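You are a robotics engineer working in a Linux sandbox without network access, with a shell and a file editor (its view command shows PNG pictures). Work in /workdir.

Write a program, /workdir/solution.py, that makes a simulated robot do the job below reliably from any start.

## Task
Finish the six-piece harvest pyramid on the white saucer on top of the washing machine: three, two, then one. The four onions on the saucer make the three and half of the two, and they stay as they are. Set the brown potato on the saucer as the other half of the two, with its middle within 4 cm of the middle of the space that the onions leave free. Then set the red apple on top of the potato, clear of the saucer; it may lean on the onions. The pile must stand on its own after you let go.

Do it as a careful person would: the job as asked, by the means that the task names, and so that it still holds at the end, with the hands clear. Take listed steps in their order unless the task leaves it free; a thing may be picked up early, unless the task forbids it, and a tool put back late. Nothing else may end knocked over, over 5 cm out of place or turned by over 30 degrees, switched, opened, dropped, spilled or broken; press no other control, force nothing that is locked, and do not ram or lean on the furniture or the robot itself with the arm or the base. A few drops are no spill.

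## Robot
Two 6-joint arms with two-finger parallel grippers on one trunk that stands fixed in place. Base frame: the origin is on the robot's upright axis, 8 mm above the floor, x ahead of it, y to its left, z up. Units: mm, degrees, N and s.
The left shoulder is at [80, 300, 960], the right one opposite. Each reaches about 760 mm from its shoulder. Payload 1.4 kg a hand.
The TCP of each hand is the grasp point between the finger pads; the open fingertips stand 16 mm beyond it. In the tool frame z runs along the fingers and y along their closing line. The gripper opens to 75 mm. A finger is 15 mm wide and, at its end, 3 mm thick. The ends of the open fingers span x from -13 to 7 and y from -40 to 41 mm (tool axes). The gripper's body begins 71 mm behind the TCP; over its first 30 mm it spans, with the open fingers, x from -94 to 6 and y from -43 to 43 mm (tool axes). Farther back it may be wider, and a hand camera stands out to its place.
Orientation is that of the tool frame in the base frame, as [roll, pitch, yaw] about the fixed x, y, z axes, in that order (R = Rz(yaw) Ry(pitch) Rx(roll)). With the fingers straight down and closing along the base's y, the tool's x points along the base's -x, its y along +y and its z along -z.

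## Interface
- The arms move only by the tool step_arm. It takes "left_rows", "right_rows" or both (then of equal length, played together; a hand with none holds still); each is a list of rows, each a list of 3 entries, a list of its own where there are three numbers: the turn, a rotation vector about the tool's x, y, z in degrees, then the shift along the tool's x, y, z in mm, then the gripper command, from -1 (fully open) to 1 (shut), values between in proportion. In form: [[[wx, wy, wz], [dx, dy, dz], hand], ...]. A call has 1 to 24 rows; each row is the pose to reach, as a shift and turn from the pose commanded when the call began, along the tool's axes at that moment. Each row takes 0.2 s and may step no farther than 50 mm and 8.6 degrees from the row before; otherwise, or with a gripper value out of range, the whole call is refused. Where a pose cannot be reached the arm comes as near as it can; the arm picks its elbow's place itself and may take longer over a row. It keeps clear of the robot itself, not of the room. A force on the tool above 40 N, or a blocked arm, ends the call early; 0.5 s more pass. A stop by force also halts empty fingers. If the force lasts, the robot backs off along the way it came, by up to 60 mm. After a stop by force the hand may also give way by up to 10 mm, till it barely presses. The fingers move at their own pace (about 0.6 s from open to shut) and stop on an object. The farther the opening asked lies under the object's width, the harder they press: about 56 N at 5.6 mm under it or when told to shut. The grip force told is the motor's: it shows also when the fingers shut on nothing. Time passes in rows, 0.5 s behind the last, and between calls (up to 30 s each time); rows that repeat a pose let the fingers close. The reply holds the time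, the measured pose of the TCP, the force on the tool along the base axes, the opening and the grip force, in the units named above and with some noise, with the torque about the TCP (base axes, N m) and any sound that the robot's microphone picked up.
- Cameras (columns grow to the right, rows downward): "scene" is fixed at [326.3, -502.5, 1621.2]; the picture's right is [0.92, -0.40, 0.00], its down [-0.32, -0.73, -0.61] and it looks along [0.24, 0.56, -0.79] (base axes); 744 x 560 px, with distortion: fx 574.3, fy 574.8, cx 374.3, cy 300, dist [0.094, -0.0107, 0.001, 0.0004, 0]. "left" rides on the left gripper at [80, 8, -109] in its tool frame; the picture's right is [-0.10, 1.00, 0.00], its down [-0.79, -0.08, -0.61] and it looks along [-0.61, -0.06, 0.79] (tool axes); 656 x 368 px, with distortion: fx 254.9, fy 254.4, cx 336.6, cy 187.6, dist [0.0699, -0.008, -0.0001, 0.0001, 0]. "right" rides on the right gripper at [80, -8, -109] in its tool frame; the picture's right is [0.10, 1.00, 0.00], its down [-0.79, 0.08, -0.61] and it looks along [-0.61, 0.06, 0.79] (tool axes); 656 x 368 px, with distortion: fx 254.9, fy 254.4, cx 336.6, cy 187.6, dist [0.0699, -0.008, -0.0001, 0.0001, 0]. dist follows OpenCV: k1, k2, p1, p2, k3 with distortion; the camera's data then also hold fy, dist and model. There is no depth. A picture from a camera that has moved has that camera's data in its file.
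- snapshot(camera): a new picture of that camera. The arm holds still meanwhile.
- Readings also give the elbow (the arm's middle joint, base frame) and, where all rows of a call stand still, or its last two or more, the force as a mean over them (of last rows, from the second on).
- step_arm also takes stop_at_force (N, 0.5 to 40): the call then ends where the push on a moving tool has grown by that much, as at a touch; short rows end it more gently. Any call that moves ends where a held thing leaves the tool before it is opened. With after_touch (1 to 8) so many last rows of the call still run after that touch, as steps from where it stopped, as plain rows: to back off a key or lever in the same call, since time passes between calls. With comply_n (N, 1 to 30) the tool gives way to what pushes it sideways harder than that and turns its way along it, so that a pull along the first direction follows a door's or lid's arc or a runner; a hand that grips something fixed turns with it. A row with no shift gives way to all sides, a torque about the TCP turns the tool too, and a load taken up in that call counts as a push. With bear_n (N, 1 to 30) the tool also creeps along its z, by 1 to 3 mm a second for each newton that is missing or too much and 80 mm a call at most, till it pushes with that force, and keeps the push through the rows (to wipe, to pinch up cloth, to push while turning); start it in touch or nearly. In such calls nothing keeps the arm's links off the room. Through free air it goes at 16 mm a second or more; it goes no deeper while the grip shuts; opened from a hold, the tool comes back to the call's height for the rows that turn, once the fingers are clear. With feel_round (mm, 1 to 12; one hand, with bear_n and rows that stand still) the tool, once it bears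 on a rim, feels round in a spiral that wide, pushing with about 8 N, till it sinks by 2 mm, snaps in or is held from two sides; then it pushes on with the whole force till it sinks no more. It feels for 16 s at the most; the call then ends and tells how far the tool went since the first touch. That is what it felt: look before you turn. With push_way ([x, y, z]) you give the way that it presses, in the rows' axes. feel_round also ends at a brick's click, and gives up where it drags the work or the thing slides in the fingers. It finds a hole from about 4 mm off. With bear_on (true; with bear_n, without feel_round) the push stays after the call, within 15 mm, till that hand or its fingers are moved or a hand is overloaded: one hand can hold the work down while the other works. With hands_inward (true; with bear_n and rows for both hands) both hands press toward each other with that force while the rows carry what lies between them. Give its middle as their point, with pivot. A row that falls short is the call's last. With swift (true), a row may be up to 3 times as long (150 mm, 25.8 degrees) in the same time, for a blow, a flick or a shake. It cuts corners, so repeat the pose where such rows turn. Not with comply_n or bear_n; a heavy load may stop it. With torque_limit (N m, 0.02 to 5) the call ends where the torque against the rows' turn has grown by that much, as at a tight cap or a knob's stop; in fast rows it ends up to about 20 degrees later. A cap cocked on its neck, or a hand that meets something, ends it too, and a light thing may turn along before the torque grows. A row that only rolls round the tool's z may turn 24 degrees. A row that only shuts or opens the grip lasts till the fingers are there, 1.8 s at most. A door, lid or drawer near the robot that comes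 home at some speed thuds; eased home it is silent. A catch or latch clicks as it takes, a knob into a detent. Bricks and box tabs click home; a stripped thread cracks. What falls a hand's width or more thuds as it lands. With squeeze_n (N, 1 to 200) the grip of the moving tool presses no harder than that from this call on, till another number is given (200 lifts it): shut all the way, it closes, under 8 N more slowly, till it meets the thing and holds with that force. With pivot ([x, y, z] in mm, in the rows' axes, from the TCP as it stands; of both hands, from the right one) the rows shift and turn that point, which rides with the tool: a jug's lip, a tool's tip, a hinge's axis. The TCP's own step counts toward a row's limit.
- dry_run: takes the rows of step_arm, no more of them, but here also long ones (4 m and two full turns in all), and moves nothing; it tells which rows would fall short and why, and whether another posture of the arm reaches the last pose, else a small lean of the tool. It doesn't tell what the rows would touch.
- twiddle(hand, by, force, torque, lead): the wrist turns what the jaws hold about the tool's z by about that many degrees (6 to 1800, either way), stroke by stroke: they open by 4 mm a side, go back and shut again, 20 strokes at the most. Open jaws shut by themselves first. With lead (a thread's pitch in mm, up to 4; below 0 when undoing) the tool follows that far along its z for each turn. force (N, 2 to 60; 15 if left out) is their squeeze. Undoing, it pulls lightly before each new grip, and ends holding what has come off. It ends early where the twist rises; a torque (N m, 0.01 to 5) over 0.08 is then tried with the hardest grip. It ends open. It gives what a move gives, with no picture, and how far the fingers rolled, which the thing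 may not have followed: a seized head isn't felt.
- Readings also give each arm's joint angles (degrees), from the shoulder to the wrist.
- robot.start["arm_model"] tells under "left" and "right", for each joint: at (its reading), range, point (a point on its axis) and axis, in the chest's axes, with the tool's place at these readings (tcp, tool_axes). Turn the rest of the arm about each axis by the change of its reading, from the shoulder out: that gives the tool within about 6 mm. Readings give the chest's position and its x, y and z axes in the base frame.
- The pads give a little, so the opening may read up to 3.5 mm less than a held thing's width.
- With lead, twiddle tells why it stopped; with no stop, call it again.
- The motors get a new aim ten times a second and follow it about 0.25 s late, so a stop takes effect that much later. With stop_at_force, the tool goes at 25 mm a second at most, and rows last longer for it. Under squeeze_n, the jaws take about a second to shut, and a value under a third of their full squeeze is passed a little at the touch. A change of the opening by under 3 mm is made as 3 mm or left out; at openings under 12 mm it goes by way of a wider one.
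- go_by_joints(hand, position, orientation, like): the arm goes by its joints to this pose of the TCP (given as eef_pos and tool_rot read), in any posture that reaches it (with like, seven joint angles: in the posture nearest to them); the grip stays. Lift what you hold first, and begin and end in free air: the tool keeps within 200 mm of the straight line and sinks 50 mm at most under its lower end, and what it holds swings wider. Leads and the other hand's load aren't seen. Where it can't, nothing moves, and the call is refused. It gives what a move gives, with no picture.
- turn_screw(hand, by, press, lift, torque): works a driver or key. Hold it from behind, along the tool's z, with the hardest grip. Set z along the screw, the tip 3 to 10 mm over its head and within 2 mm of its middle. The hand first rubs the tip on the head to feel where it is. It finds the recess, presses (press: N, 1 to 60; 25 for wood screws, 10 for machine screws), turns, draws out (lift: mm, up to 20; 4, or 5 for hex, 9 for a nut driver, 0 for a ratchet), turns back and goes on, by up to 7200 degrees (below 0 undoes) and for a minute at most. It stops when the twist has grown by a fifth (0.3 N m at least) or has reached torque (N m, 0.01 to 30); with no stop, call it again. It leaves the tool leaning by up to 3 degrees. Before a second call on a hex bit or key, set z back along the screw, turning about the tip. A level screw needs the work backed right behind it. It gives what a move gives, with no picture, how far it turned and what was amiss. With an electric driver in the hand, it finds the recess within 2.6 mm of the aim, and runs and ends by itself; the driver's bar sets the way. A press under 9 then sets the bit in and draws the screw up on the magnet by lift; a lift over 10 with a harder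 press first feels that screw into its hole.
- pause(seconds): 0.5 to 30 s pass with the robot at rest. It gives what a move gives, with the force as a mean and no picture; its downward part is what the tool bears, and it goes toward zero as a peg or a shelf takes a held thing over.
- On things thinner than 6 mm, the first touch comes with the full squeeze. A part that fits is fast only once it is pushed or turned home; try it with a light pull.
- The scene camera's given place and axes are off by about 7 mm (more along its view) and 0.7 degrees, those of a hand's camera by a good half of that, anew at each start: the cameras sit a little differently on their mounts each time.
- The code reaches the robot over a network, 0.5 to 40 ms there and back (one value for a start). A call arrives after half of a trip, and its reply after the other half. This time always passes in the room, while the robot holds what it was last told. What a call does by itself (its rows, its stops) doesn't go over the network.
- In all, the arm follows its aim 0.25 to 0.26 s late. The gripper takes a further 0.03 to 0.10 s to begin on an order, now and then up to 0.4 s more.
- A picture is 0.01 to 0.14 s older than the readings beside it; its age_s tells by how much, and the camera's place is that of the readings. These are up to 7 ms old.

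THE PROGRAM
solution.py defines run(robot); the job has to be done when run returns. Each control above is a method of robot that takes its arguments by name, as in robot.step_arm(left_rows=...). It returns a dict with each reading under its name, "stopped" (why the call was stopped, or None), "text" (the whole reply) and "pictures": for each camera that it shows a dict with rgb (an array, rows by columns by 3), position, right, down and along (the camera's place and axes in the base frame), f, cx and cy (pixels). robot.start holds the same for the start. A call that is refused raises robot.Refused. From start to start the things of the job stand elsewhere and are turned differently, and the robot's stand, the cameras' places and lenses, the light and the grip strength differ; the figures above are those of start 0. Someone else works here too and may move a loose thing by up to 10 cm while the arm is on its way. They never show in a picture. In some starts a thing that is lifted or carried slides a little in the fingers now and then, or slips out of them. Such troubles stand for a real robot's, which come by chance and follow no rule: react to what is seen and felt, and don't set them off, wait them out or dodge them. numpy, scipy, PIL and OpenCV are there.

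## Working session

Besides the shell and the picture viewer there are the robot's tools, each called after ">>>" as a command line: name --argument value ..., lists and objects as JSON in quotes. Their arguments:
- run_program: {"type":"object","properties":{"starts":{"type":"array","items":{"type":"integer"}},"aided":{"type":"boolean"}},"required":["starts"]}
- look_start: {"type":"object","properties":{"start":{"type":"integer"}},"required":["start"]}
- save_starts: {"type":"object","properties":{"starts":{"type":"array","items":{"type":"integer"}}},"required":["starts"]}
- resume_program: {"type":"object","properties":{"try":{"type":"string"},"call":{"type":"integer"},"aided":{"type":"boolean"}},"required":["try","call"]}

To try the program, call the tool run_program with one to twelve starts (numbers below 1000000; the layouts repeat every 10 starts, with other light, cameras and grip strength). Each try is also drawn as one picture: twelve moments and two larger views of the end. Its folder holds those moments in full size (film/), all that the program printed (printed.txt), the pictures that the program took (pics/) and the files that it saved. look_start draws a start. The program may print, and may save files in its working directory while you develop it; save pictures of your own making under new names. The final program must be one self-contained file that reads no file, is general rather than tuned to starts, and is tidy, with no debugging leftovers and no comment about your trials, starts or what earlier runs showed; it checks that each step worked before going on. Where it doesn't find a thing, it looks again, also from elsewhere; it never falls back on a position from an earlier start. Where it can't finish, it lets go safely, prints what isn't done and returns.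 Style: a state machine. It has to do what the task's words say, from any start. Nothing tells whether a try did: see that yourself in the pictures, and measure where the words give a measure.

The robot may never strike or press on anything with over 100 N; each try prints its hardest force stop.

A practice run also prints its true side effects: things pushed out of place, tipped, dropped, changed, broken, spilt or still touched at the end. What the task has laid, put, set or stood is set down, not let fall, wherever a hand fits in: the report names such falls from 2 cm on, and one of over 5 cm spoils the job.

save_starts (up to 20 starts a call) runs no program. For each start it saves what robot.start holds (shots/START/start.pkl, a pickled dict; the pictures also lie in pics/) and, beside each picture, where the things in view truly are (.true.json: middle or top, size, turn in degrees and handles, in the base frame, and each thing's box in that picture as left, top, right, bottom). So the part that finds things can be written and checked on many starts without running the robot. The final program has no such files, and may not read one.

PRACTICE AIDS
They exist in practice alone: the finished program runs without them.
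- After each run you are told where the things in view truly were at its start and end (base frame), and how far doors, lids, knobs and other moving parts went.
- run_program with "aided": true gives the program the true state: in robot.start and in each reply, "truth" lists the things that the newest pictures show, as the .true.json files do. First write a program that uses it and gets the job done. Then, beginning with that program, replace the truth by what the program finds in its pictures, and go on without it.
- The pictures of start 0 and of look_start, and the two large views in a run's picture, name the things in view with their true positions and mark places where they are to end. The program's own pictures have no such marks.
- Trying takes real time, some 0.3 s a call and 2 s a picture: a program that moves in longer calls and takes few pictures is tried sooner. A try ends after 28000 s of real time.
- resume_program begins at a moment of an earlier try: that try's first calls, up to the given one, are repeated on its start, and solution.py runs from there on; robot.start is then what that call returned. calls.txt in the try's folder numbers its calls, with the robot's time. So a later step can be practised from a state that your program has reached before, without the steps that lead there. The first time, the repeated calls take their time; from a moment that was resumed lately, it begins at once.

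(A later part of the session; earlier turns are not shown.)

```bash
cd /workdir && cat dev/vis.py dev/vis2.py
```

```text
def warmth(rgb):
    f = cv2.GaussianBlur(rgb.astype(np.float32), (0, 0), 0.8) + 4
    return (f[..., 0] - f[..., 2]) / f.sum(2) * 3
def outline(eye, c, M, n=60):
    e = np.linalg.solve(M, eye - c); d = np.linalg.norm(e); e /= d
    a = np.cross(e, [0.3, 0.2, 0.93]); a /= np.linalg.norm(a); b = np.cross(e, a)
    t = np.linspace(0, 2 * np.pi, n, endpoint=False)[:, None]
    return c + (e / d + np.sqrt(max(1 - 1 / d ** 2, 1e-4)) * (a * np.cos(t) + b * np.sin(t))) @ M.T
def normals(u):
    t = np.roll(u, -1, 0) - np.roll(u, 1, 0); n = np.c_[t[:, 1], -t[:, 0]]
    n /= np.linalg.norm(n, axis=1, keepdims=True)
    return n * np.sign(((u - u.mean(0)) * n).sum())
def sample(im, pts):
    return cv2.remap(im, pts[..., 0].astype(np.float32), pts[..., 1].astype(np.float32), cv2.INTER_LINEAR, borderMode=cv2.BORDER_REPLICATE)
def edges(W, u, n, reach):
    s = np.arange(-reach - 3, reach + 3.1, 0.5)
    prof = sample(W, u[:, None] + n[:, None] * s[None, :, None])
    cs = np.cumsum(prof, 1); k = 6
    inner = (cs[:, k:-k] - cs[:, :-2 * k]) / k; outer = (cs[:, 2 * k:] - cs[:, k:-k]) / k
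    drop = inner - outer
    i = drop.argmax(1); r = np.arange(len(u))
    e = u + n * (s[k:-k][i] + 0.25)[:, None]
    ok = (drop[r, i] > 0.2) & (outer[r, i] < 0.45) & (i > 0) & (i < drop.shape[1] - 1)
    ok &= (e[:, 0] > 2) & (e[:, 1] > 2) & (e[:, 0] < W.shape[1] - 3) & (e[:, 1] < W.shape[0] - 3)
    return e, ok
def miss(eye, rays, c, M):
    Mi = np.linalg.inv(M); o = Mi @ (c - eye); d = rays @ Mi.T
    d /= np.linalg.norm(d, axis=1, keepdims=True)
    return (np.linalg.norm(np.cross(d, o), axis=1) - 1) * abs(np.linalg.det(M)) ** (1 / 3)
SEMI = {'apple': (33.5, 33.5, 32.5), 'potato': (36, 26, 23), 'onion': (29, 29, 24), 'walnut': (18, 16, 15.5)}
def shape(name, yaw=0):
    return rotvec([0, 0, np.radians(yaw)]) * np.array(SEMI[name])
def fit_one(cam, name, c, yaw=0, reaches=(30, 15, 8, 5), sig=30):
    W = warmth(cam.rgb); x = np.r_[c, yaw].astype(float); x0 = x.copy()
    for reach in reaches:
        u = cam.project(outline(cam.p, x[:3], shape(name, x[3])))
        e, ok = edges(W, u, normals(u), reach)
        if ok.sum() < 8: return None
        rays = cam.rays(e[ok])
        res = least_squares(lambda x: np.r_[miss(cam.p, rays, x[:3], shape(name, x[3])), (x - x0) / sig], x, loss='soft_l1')
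        x = res.x
    return x, e[ok], np.abs(res.fun[:-4]).mean()
from collections import namedtuple
Kind = namedtuple('Kind', 'name semi parts')
POTATO = Kind('potato', np.array([36.0, 26.0, 23.0]), np.zeros((1, 3)))
APPLE = Kind('apple', np.array([33.5, 33.5, 32.5]), np.zeros((1, 3)))
ONIONS = Kind('onions', np.array([29.0, 29.0, 24.0]), np.array([[17, 61, 51], [22, 0.5, 51], [18, -61, 51], [-33.5, -34.5, 51]]))
def unit(v): return v / np.linalg.norm(v, axis=-1, keepdims=True)
def about_z(deg): return rotvec([0, 0, np.radians(deg)])
class Body(namedtuple('Body', 'kind at axes')):
    @property
    def middles(self): return self.at + self.kind.parts @ self.axes.T
    @property
    def matrix(self): return self.axes * self.kind.semi
    @property
    def yaw(self): return np.degrees(np.arctan2(self.axes[1, 0], self.axes[0, 0]))
class View:
    def __init__(self, cam):
        self.eye, self.axes, self.K, self.dist = cam.p, cam.R, cam.K, cam.dist
        rgb = cv2.GaussianBlur(cam.rgb.astype(np.float32), (0, 0), 0.8) + 3
        tints = (rgb / rgb.mean(2, keepdims=True))[::4, ::4].reshape(-1, 3)
        white = np.median(tints, 0)
        for _ in range(3): white = np.median(tints[np.abs(tints - white).max(1) < 0.05], 0)
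        rgb /= white
        self.warm = (rgb[..., 0] - rgb[..., 2]) / rgb.mean(2)
        self.hue = (rgb[..., 1] - rgb[..., 2]) / np.maximum(rgb[..., 0] - rgb[..., 2], 1)
        self.open = np.ones(self.warm.shape, np.float32)
    def project(self, points):
        x = (points - self.eye) @ self.axes
        xy = np.clip(x[..., :2] / np.maximum(x[..., 2:], 1), -2, 2)
        r2 = (xy ** 2).sum(-1, keepdims=True)
        return xy * (1 + r2 * (self.dist[0] + r2 * self.dist[1])) * np.diag(self.K)[:2] + self.K[:2, 2]
    def rays(self, px):
        xy = cv2.undistortPoints(px.reshape(-1, 1, 2), self.K, self.dist)[:, 0]
        return unit(np.c_[xy, np.ones(len(xy))] @ self.axes.T)
    def outline(self, middles, matrix, n=48, scale=1.0):
        e = (self.eye - middles) @ np.linalg.inv(matrix).T
        d = np.linalg.norm(e, axis=-1, keepdims=True); e = e / d
        a = unit(np.cross(e, [0.3, 0.2, 0.93])); b = np.cross(e, a)
        t = np.linspace(0, 2 * np.pi, n, endpoint=False)[:, None]
        ring = a[..., None, :] * np.cos(t) + b[..., None, :] * np.sin(t)
        ring = (e / d)[..., None, :] + scale * np.sqrt(np.maximum(1 - d ** -2.0, 1e-4))[..., None] * ring
        return self.project(middles[..., None, :] + ring @ matrix.T)
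    def free(self, others):
        mask = self.open.copy()
        for o in others:
            for line in self.outline(o.middles, o.matrix, scale=1.1): cv2.fillPoly(mask, [np.int32(line.round())], 0)
        return mask
    def search(self, kind, places, turns, others=()):
        free = self.free(others); fruit = np.clip((self.warm - 0.1) / 0.14, 0, 1) * 2 - 1
        inner = fruit * free; best = (-np.inf, None)
        outer = -fruit * free + 0.5 * (1 - free)
        places = places[pixels(inner, self.project(places + kind.parts.mean(0) * [0, 0, 1])) > (-0.5 if len(kind.parts) == 1 else -2)]
        if not len(places): return best
        for axes in turns:
            mid = places[:, None] + kind.parts @ axes.T; M = axes * kind.semi
            keep = np.flatnonzero(pixels(inner, self.project(mid)).min(1) > -0.5)
            if not len(keep): continue
            mid = mid[keep]
            score = sum(pixels(im, self.outline(mid, M, 12, k)).mean((1, 2)) for im, k in ((inner, .45), (inner, .85), (outer, 1.2))) / 3
            if score.max() > best[0]: best = (score.max(), Body(kind, places[keep[score.argmax()]], axes))
        return best
    def edges(self, body, free, reach):
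        found = []; total = 0
        lines = self.outline(body.middles, body.matrix)
        fruit = np.minimum(self.warm, 0.4)
        for i, line in enumerate(lines):
            size = np.linalg.norm(line - line.mean(0), axis=1).mean()
            n = normals(line); r = max(2, round(reach * size))
            s = np.arange(-r - 2.5, r + 2.6, 0.5); k = 5
            px = line[:, None] + n[:, None] * s[None, :, None]
            cs = np.cumsum(pixels(fruit, px), 1)
            drop = (2 * cs[:, k:-k] - cs[:, :-2 * k] - cs[:, 2 * k:]) / k
            j = drop.argmax(1); e = line + n * (s[k:-k][j] + 0.25)[:, None]
            ok = (drop.max(1) > 0.12) & (j > 0) & (j < drop.shape[1] - 1) & (pixels(free, e + 2 * n) > .99) & (pixels(free, line) > .99)
            total += len(line)
            if ok.any(): found.append((i, self.rays(e[ok]), e[ok]))
        return found
    def fit(self, body, others=(), shift=(30, 30, 30), turn=(1, 1, 30)):
        free = self.free(others); x = np.zeros(6); sig = np.r_[shift, turn]
        def moved(x): return Body(body.kind, body.at + x[:3], rotvec(np.radians(x[3:])) @ body.axes)
        for reach in (0.35, 0.25, 0.15):
            found = self.edges(moved(x), free, reach)
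            if sum(len(f[1]) for f in found) < 8: return body, 0.0
            def errors(x):
                b = moved(x); mid = b.middles
                return np.concatenate([miss(self.eye, r, mid[i], b.matrix) for i, r, _ in found] + [x / sig * 2])
            res = least_squares(errors, x, loss='soft_l1', f_scale=1.5); x = res.x
        self.last = found
        return moved(x), (np.abs(res.fun[:-6]) < 3).sum() / (48 * len(body.kind.parts))
def pixels(image, px):
    h, w = image.shape
    x, y = px[..., 0], px[..., 1]
    from scipy.ndimage import map_coordinates
    return map_coordinates(image, [y, x], order=1, cval=0.0)
def lattice(middle, half, step):
    axes = [np.arange(-(h // step), h // step + 1) * step for h in half]
    return np.array(np.meshgrid(*axes), float).reshape(3, -1).T + middle
```

```bash
cd /workdir && cat dev/exp.py dev/e5.py; cat dev/sheet.py dev/plot.py
```

```text
np.set_printoptions(precision=1, suppress=True, linewidth=200)
FING = np.array([[-31,0,-22],[-10.5,0,12],[4.8,0,16],[6.2,2.4,16],[6.5,7.4,-12.6],[6.5,17.2,-36]], float)
def calib(c, p, R):
    A=[];B=[];S=[]
    for sg in (-1,1):
        P=(FING+[0,37.5,0])*[1,sg,1]
        for a,b in zip(P,P[1:]):
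            n=max(3,int(np.linalg.norm(b-a)/1.5))
            for f in (np.arange(n)+.5)/n: A.append(a+(b-a)*f);B.append(a+(b-a)*(f+.01));S.append(sg)
    A,B,S=np.array(A),np.array(B),np.array(S)
    G=np.log(cv2.GaussianBlur(c.rgb.astype(np.float32).mean(2),(0,0),.7)+10)
    def score(D):
        u0=c.project(p+A@R.T); t=c.project(p+B@R.T)-u0; n=np.c_[t[:,1],-t[:,0]]*S[:,None]; n/=np.linalg.norm(n,axis=1,keepdims=True)
        X=((p+(A[None]-D[:,None])@R.T)-c.p)@c.R; xy=X[...,:2]/X[...,2:]; r2=(xy**2).sum(-1,keepdims=True)
        u=xy*(1+c.dist[0]*r2+c.dist[1]*r2*r2)*[c.K[0,0],c.K[1,1]]+c.K[:2,2]
        return np.sqrt(np.abs(sample(G,u+n*1.2)-sample(G,u-n*1.2))+0.02).mean(1)
    g=np.arange(-10,10.1,1); grid=np.array(np.meshgrid(g,g,g)).reshape(3,-1).T
    D=grid[score(grid).argmax()]; g2=D+grid[np.abs(grid).max(1)<=6]*.25; sc=score(g2)
    print('calib', g2[sc.argmax()], sc.max())
    return g2[sc.argmax()]
MOUNT = {}
def tr(b, n): return np.array(b.truth[n]['centre'])
def show(b, *names):
    S = tr(b, 'pot saucer'); Y = rotvec([0, 0, np.radians(b.truth['pot saucer']['yaw'])])
    print('   TRUE', *[f"{n} {Y.T @ (tr(b, n) - S + [0, 0, 14])} yaw {b.truth[n]['yaw']} tilt {b.truth[n]['tilt']}" for n in names])
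def azim(side, p): return np.degrees(np.arctan2(p[1] - (300 if side == 'left' else -300), p[0] - 60))
def see(b, side, name, c):
    cam = Cam(b.snap(side)['pictures'][side]); p, R = pose(b.r, side)
    if side not in MOUNT: MOUNT[side] = calib(cam, p, R)
    cam.p += R @ MOUNT[side]
    a = np.radians(azim(side, p)); D = rotvec(np.radians(3.5) * np.array([-np.sin(a), np.cos(a), 0]))
    cam.p = p + D @ (cam.p - p); cam.R = D @ cam.R
    v = View(cam); k = POTATO if name == 'potato' else APPLE
    sc, bd = v.search(k, lattice(c, (24, 24, 24), 4), [about_z(b.truth[name]['yaw'])])
    bd, m = v.fit(bd); x = np.r_[bd.at, bd.yaw]; e = []
    print('   saw', name, x, 'vs truth', x[:3] - tr(b, name), len(e), round(m, 2), 'in tool', (D @ R).T @ (x[:3] - p))
    return x[:3]
def pick(b, side, name, R, depth, up=0):
    c = tr(b, name) + [0, 0, 8]
    for d in (90, 40):
        b.goto(side, c - R[:, 2] * d, R); c = see(b, side, name, c)
    b.move(side, c - R[:, 2] * 35, R)
    b.goto(side, c - R[:, 2] * depth + [0, 0, up], R, speed=10); c = see(b, side, name, c)
    b.hand(side, 1, squeeze_n=20); c = see(b, side, name, c)
    p, _ = pose(b.r, side); b.move(side, p + [0, 0, 60] - R[:, 2] * [15, 15, 0], R, speed=15)
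    see(b, side, name, c + pose(b.r, side)[0] - p); show(b, name)
def bring(b, side, name, goal, R, n=2, **kw):
    for i in range(n):
        b.move(side, pose(b.r, side)[0] + goal - tr(b, name), R, **kw); show(b, name)
def begin(b):
    for side in ('left', 'right'):
        p, R = pose(b.r, side); b.move(side, p + [0, 0, 110], tool_axes(0, 10))
def spot(b, x, y, z):
    return tr(b, 'pot saucer') + rotvec([0, 0, np.radians(b.truth['pot saucer']['yaw'])]) @ [x, y, z - 14]
def release(b, side, R, extra, back=60):
    gap = b.r[side + '_finger_gap']
    b.hand(side, max(-1, 1 - (gap + extra) / 37.5)); show(b, 'potato', 'apple')
    b.move(side, pose(b.r, side)[0] - R[:, 2] * back, R, speed=8); show(b, 'potato', 'apple')
    b.snap(side)
def apple(b, x, y, z, tilt):
    g = spot(b, x, y, z); R = tool_axes(azim('right', g), tilt)
    b.move('right', g + [0, 0, 45] - R[:, 2] * [40, 40, 0], R)
    bring(b, 'right', 'apple', g + [0, 0, 30] - R[:, 2] * [10, 10, 0], R); b.snap('right')
    bring(b, 'right', 'apple', g + [0, 0, 8], R, speed=5)
    bring(b, 'right', 'apple', g, R, speed=3); b.snap('right'); b.snap('scene')
    release(b, 'right', R, 20)
    b.move('right', [400, -300, 1000], tool_axes(0, 30)); b.snap('scene'); show(b, 'potato', 'apple')
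def run(robot):
    import sys; sys.stdout = open('out.txt', 'w'); b = Bot(robot)
    try:
        begin(b); a = Arm(b, 'right'); top = b.truth['apple']['foot_top_z'][0]
        for tilt in (75, 65):
            R = tool_axes(23, tilt); a.settle([640, -55, top + 110], R)
            a.settle([640, -55, top + (90 if tilt > 70 else 65)], R)
            for i in range(16):
                z = a.p[2]; a.send([a.aim + a.k.ik(a.p + [0, 0, -4], a.R, a.q)[0] - a.q])
                print('L', tilt, round(a.p[2] - top, 1), round((a.p + a.R @ [80, -8, -109])[2] - top, 1), b.r['right_contact_force'][2])
            print('cam', see(b, 'right', 'apple', tr(b, 'apple')), MOUNT); b.snap('scene')
            a.move([640, -55, top + 130], R)
    finally:
        b.save(); sys.stdout.flush()
import sys,glob,cv2,numpy as np
fs=sorted(glob.glob(sys.argv[1]+'/pics/*.png'))
if len(sys.argv)>2:
    w=[int(a) for a in sys.argv[2].split(',')] if ',' in sys.argv[2] else range(*[int(a) for a in sys.argv[2].split(':')])
    fs=[f for f in fs if int(f.split('/')[-1][:3]) in w]
ims=[]
for f in fs:
    im=cv2.imread(f)
    if 'scene' not in f: im=im[::-1,::-1]
    else: im=cv2.copyMakeBorder(im,0,0,127,127,0)
    im=cv2.resize(im,(492,276),interpolation=cv2.INTER_AREA); cv2.putText(im,f.split('/')[-1],(3,14),0,.5,(0,255,0)); ims.append(im)
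while len(ims)%4: ims.append(ims[0]*0)
cv2.imwrite('pics/a.png',np.vstack([np.hstack(ims[i:i+4]) for i in range(0,len(ims),4)]))
import numpy as np, cv2
def panel(title,*ys,w=400,h=230):
    im=np.full((h,w,3),255,np.uint8); lo=min(np.nanmin(y) for y in ys); hi=max(np.nanmax(y) for y in ys)+1e-6
    for y,c in zip(ys,[(200,80,0),(0,0,220),(0,150,0),(0,0,0)]):
        P=np.int32(np.c_[np.linspace(5,w-5,len(y)),h-8-(np.array(y)-lo)/(hi-lo)*(h-30)])
        cv2.polylines(im,[P],False,c,1,cv2.LINE_AA)
        for p in P: cv2.circle(im,tuple(int(a) for a in p),1,c,-1)
    cv2.putText(im,f'{title} {lo:.1f}..{hi:.1f}',(5,14),0,.45,(0,0,0)); cv2.rectangle(im,(0,0),(w-1,h-1),(180,180,180)); return im
def grid(ps,n=4,f='pics/a.png'):
    while len(ps)%n: ps.append(ps[0]*0)
    cv2.imwrite(f,np.vstack([np.hstack(ps[i:i+n]) for i in range(0,len(ps),n)]))
```

```bash
cd /workdir && ls shots/0 shots/0/pics runs/008_start9 runs/008_start9/pics && cat shots/0/pics/*scene*.true.json | head -80; python3 - <<'E'
import cv2,numpy as np
ims=[cv2.resize(cv2.imread(f'shots/{i}/pics/000_scene.png'),(496,373),interpolation=cv2.INTER_AREA) for i in range(12)]
cv2.imwrite('pics/a.png',np.vstack([np.hstack(ims[i:i+4]) for i in range(0,12,4)]))
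E
```

```text
runs/008_start9:
calls.txt
film
film.png
log.pkl
out.txt
pics
printed.txt
solution.py

runs/008_start9/pics:
000_left.json
000_left.png
000_right.json
000_right.png
000_scene.json
000_scene.png
004_scene.json
004_scene.png
007_right.json
007_right.png
009_right.json
009_right.png

shots/0:
pics
start.pkl

shots/0/pics:
000_left.json
000_left.png
000_left.true.json
000_right.json
000_right.png
000_right.true.json
000_scene.json
000_scene.png
000_scene.true.json
{"time_s": 0.0, "things": [{"name": "potato", "centre": [518.0, 221.0, 865.0], "size": [73.0, 52.0, 46.0], "yaw": -22.0, "tilt": 0, "foot_top_z": [842.0, 888.0], "box": [286, 213, 327, 241]}, {"name": "pot saucer", "centre": [688.0, 53.0, 856.0], "size": [184.0, 184.0, 28.0], "yaw": 1.0, "tilt": 0, "foot_top_z": [842.0, 870.0], "box": [379, 224, 486, 309]}, {"name": "apple", "centre": [758.0, -180.0, 873.0], "size": [68.0, 68.0, 62.0], "yaw": 121.0, "tilt": 0, "foot_top_z": [842.0, 904.0], "box": [522, 330, 569, 375]}, {"name": "washing machine power button", "centre": [367.0, -215.0, 795.0], "handles": [[364.0, -215.0, 795.0]], "moves": "slides", "axis": [1.0, 0.03, 0.0], "now": -0.0, "shut_open": [0.0, 3.0], "box": [310, 488, 317, 501]}, {"name": "detergent drawer", "centre": [418.0, 231.0, 759.0], "handles": [[340.0, 229.0, 746.0]], "moves": "slides", "axis": [-1.0, -0.03, 0.0], "now": 0.0, "shut_open": [0.0, 140.0], "box": [211, 238, 246, 328]}, {"name": "washing machine start button", "centre": [367.0, -215.0, 749.0], "handles": [[364.0, -215.0, 749.0]], "moves": "slides", "axis": [1.0, 0.03, 0.0], "now": -0.0, "shut_open": [0.0, 3.0], "box": [312, 499, 319, 511]}, {"name": "washing machine programme dial", "centre": [349.0, 39.0, 770.0], "handles": [[346.0, 39.0, 770.0]], "moves": "turns", "axis":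 [1.0, 0.03, 0.0], "pivot": [363.0, 40.0, 770.0], "now": -0.0, "shut_open": [0.0, 240.0], "box": [246, 353, 263, 377]}, {"name": "onion", "centre": [704.0, 114.0, 897.0], "size": [60.0, 60.0, 54.0], "yaw": 1.0, "tilt": 0, "foot_top_z": [870.0, 924.0], "box": [408, 209, 444, 241]}, {"name": "onion", "centre": [655.0, 18.0, 897.0], "size": [60.0, 60.0, 54.0], "yaw": 1.0, "tilt": 0, "foot_top_z": [870.0, 924.0], "box": [407, 260, 444, 292]}, {"name": "onion", "centre": [710.0, 54.0, 897.0], "size": [60.0, 60.0, 54.0], "yaw": 1.0, "tilt": 0, "foot_top_z": [870.0, 924.0], "box": [426, 231, 463, 265]}, {"name": "walnut", "centre": [814.0, 221.0, 857.0], "size": [36.0, 32.0, 31.0], "yaw": 1.0, "tilt": 0, "foot_top_z": [842.0, 873.0], "box": [441, 178, 458, 195]}, {"name": "onion", "centre": [707.0, -8.0, 897.0], "size": [60.0, 60.0, 54.0], "yaw": 1.0, "tilt": 0, "foot_top_z": [870.0, 924.0], "box": [443, 261, 480, 293]}]}
```

View /workdir/pics/a.png

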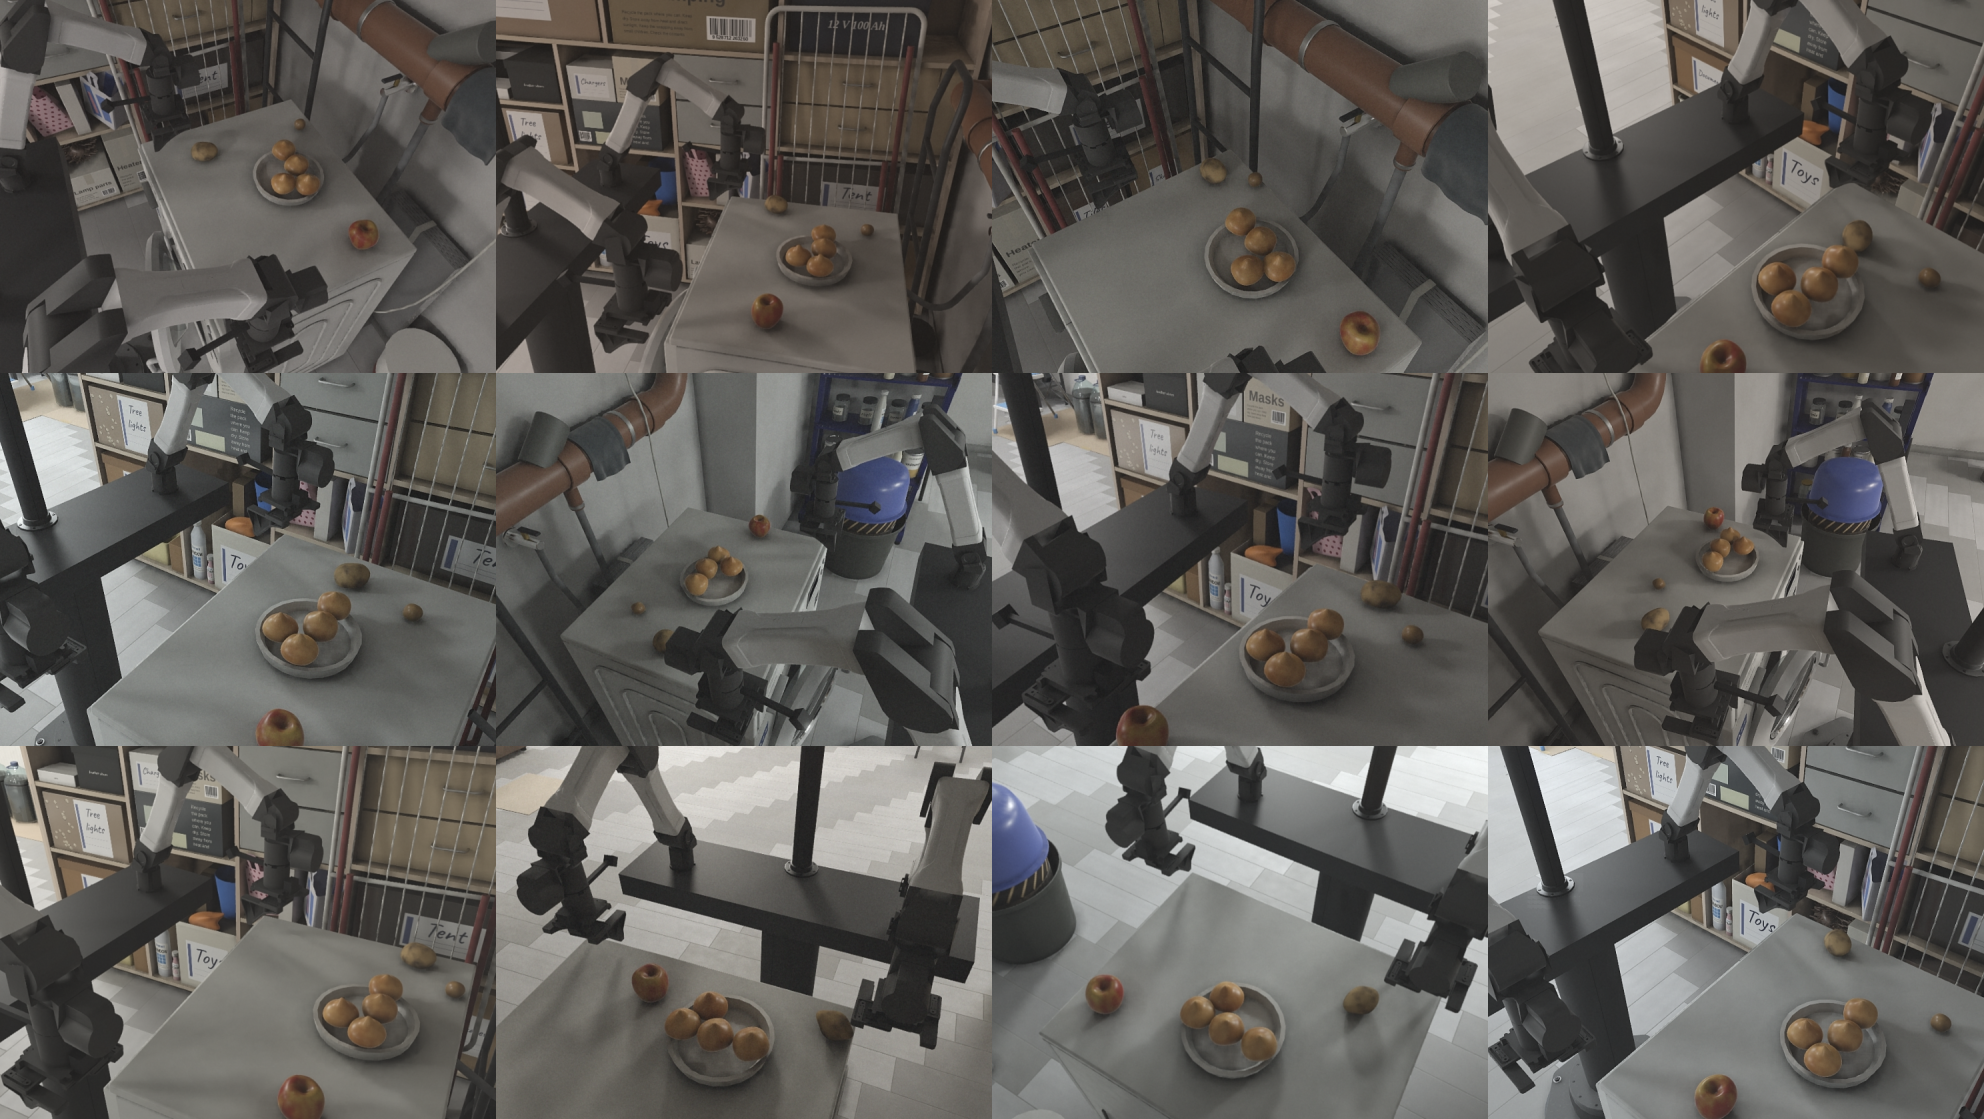

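```bash
cd /workdir && for d in runs/*; do echo $d $(ls $d/pics/*.png | wc -l); done; python3 dev/sheet.py runs/005_start5
```

```text
runs/002_start0 23
runs/003_start3 4
runs/004_start3 23
runs/005_start5 3
runs/006_start19 6
runs/006_start9 6
runs/007_start19 6
runs/007_start29 6
runs/007_start9 6
runs/008_start19 6
runs/008_start29 6
runs/008_start9 6
runs/009_start8 7
```

View /workdir/pics/a.png

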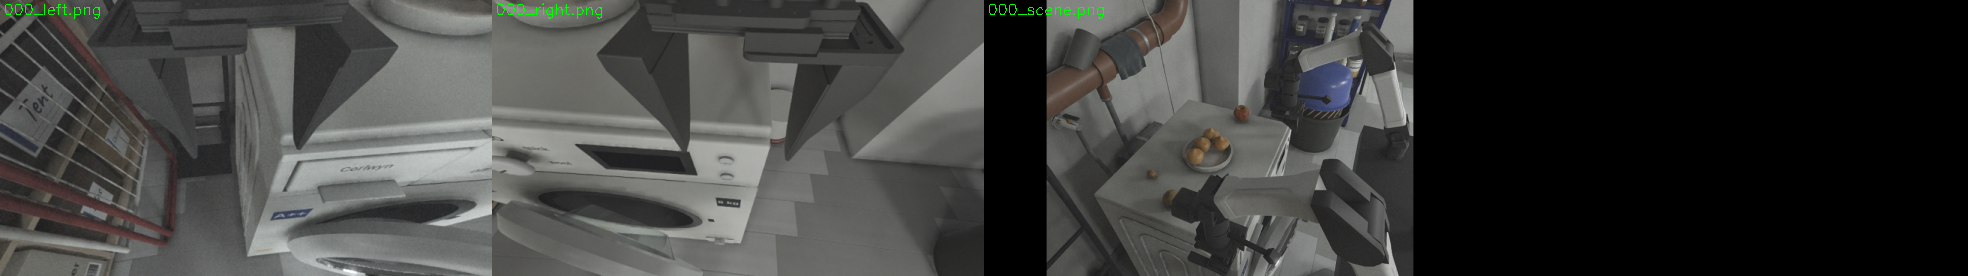

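```bash
cd /workdir && python3 dev/sheet.py runs/004_start3 1:200
```

```text
(no output)
```

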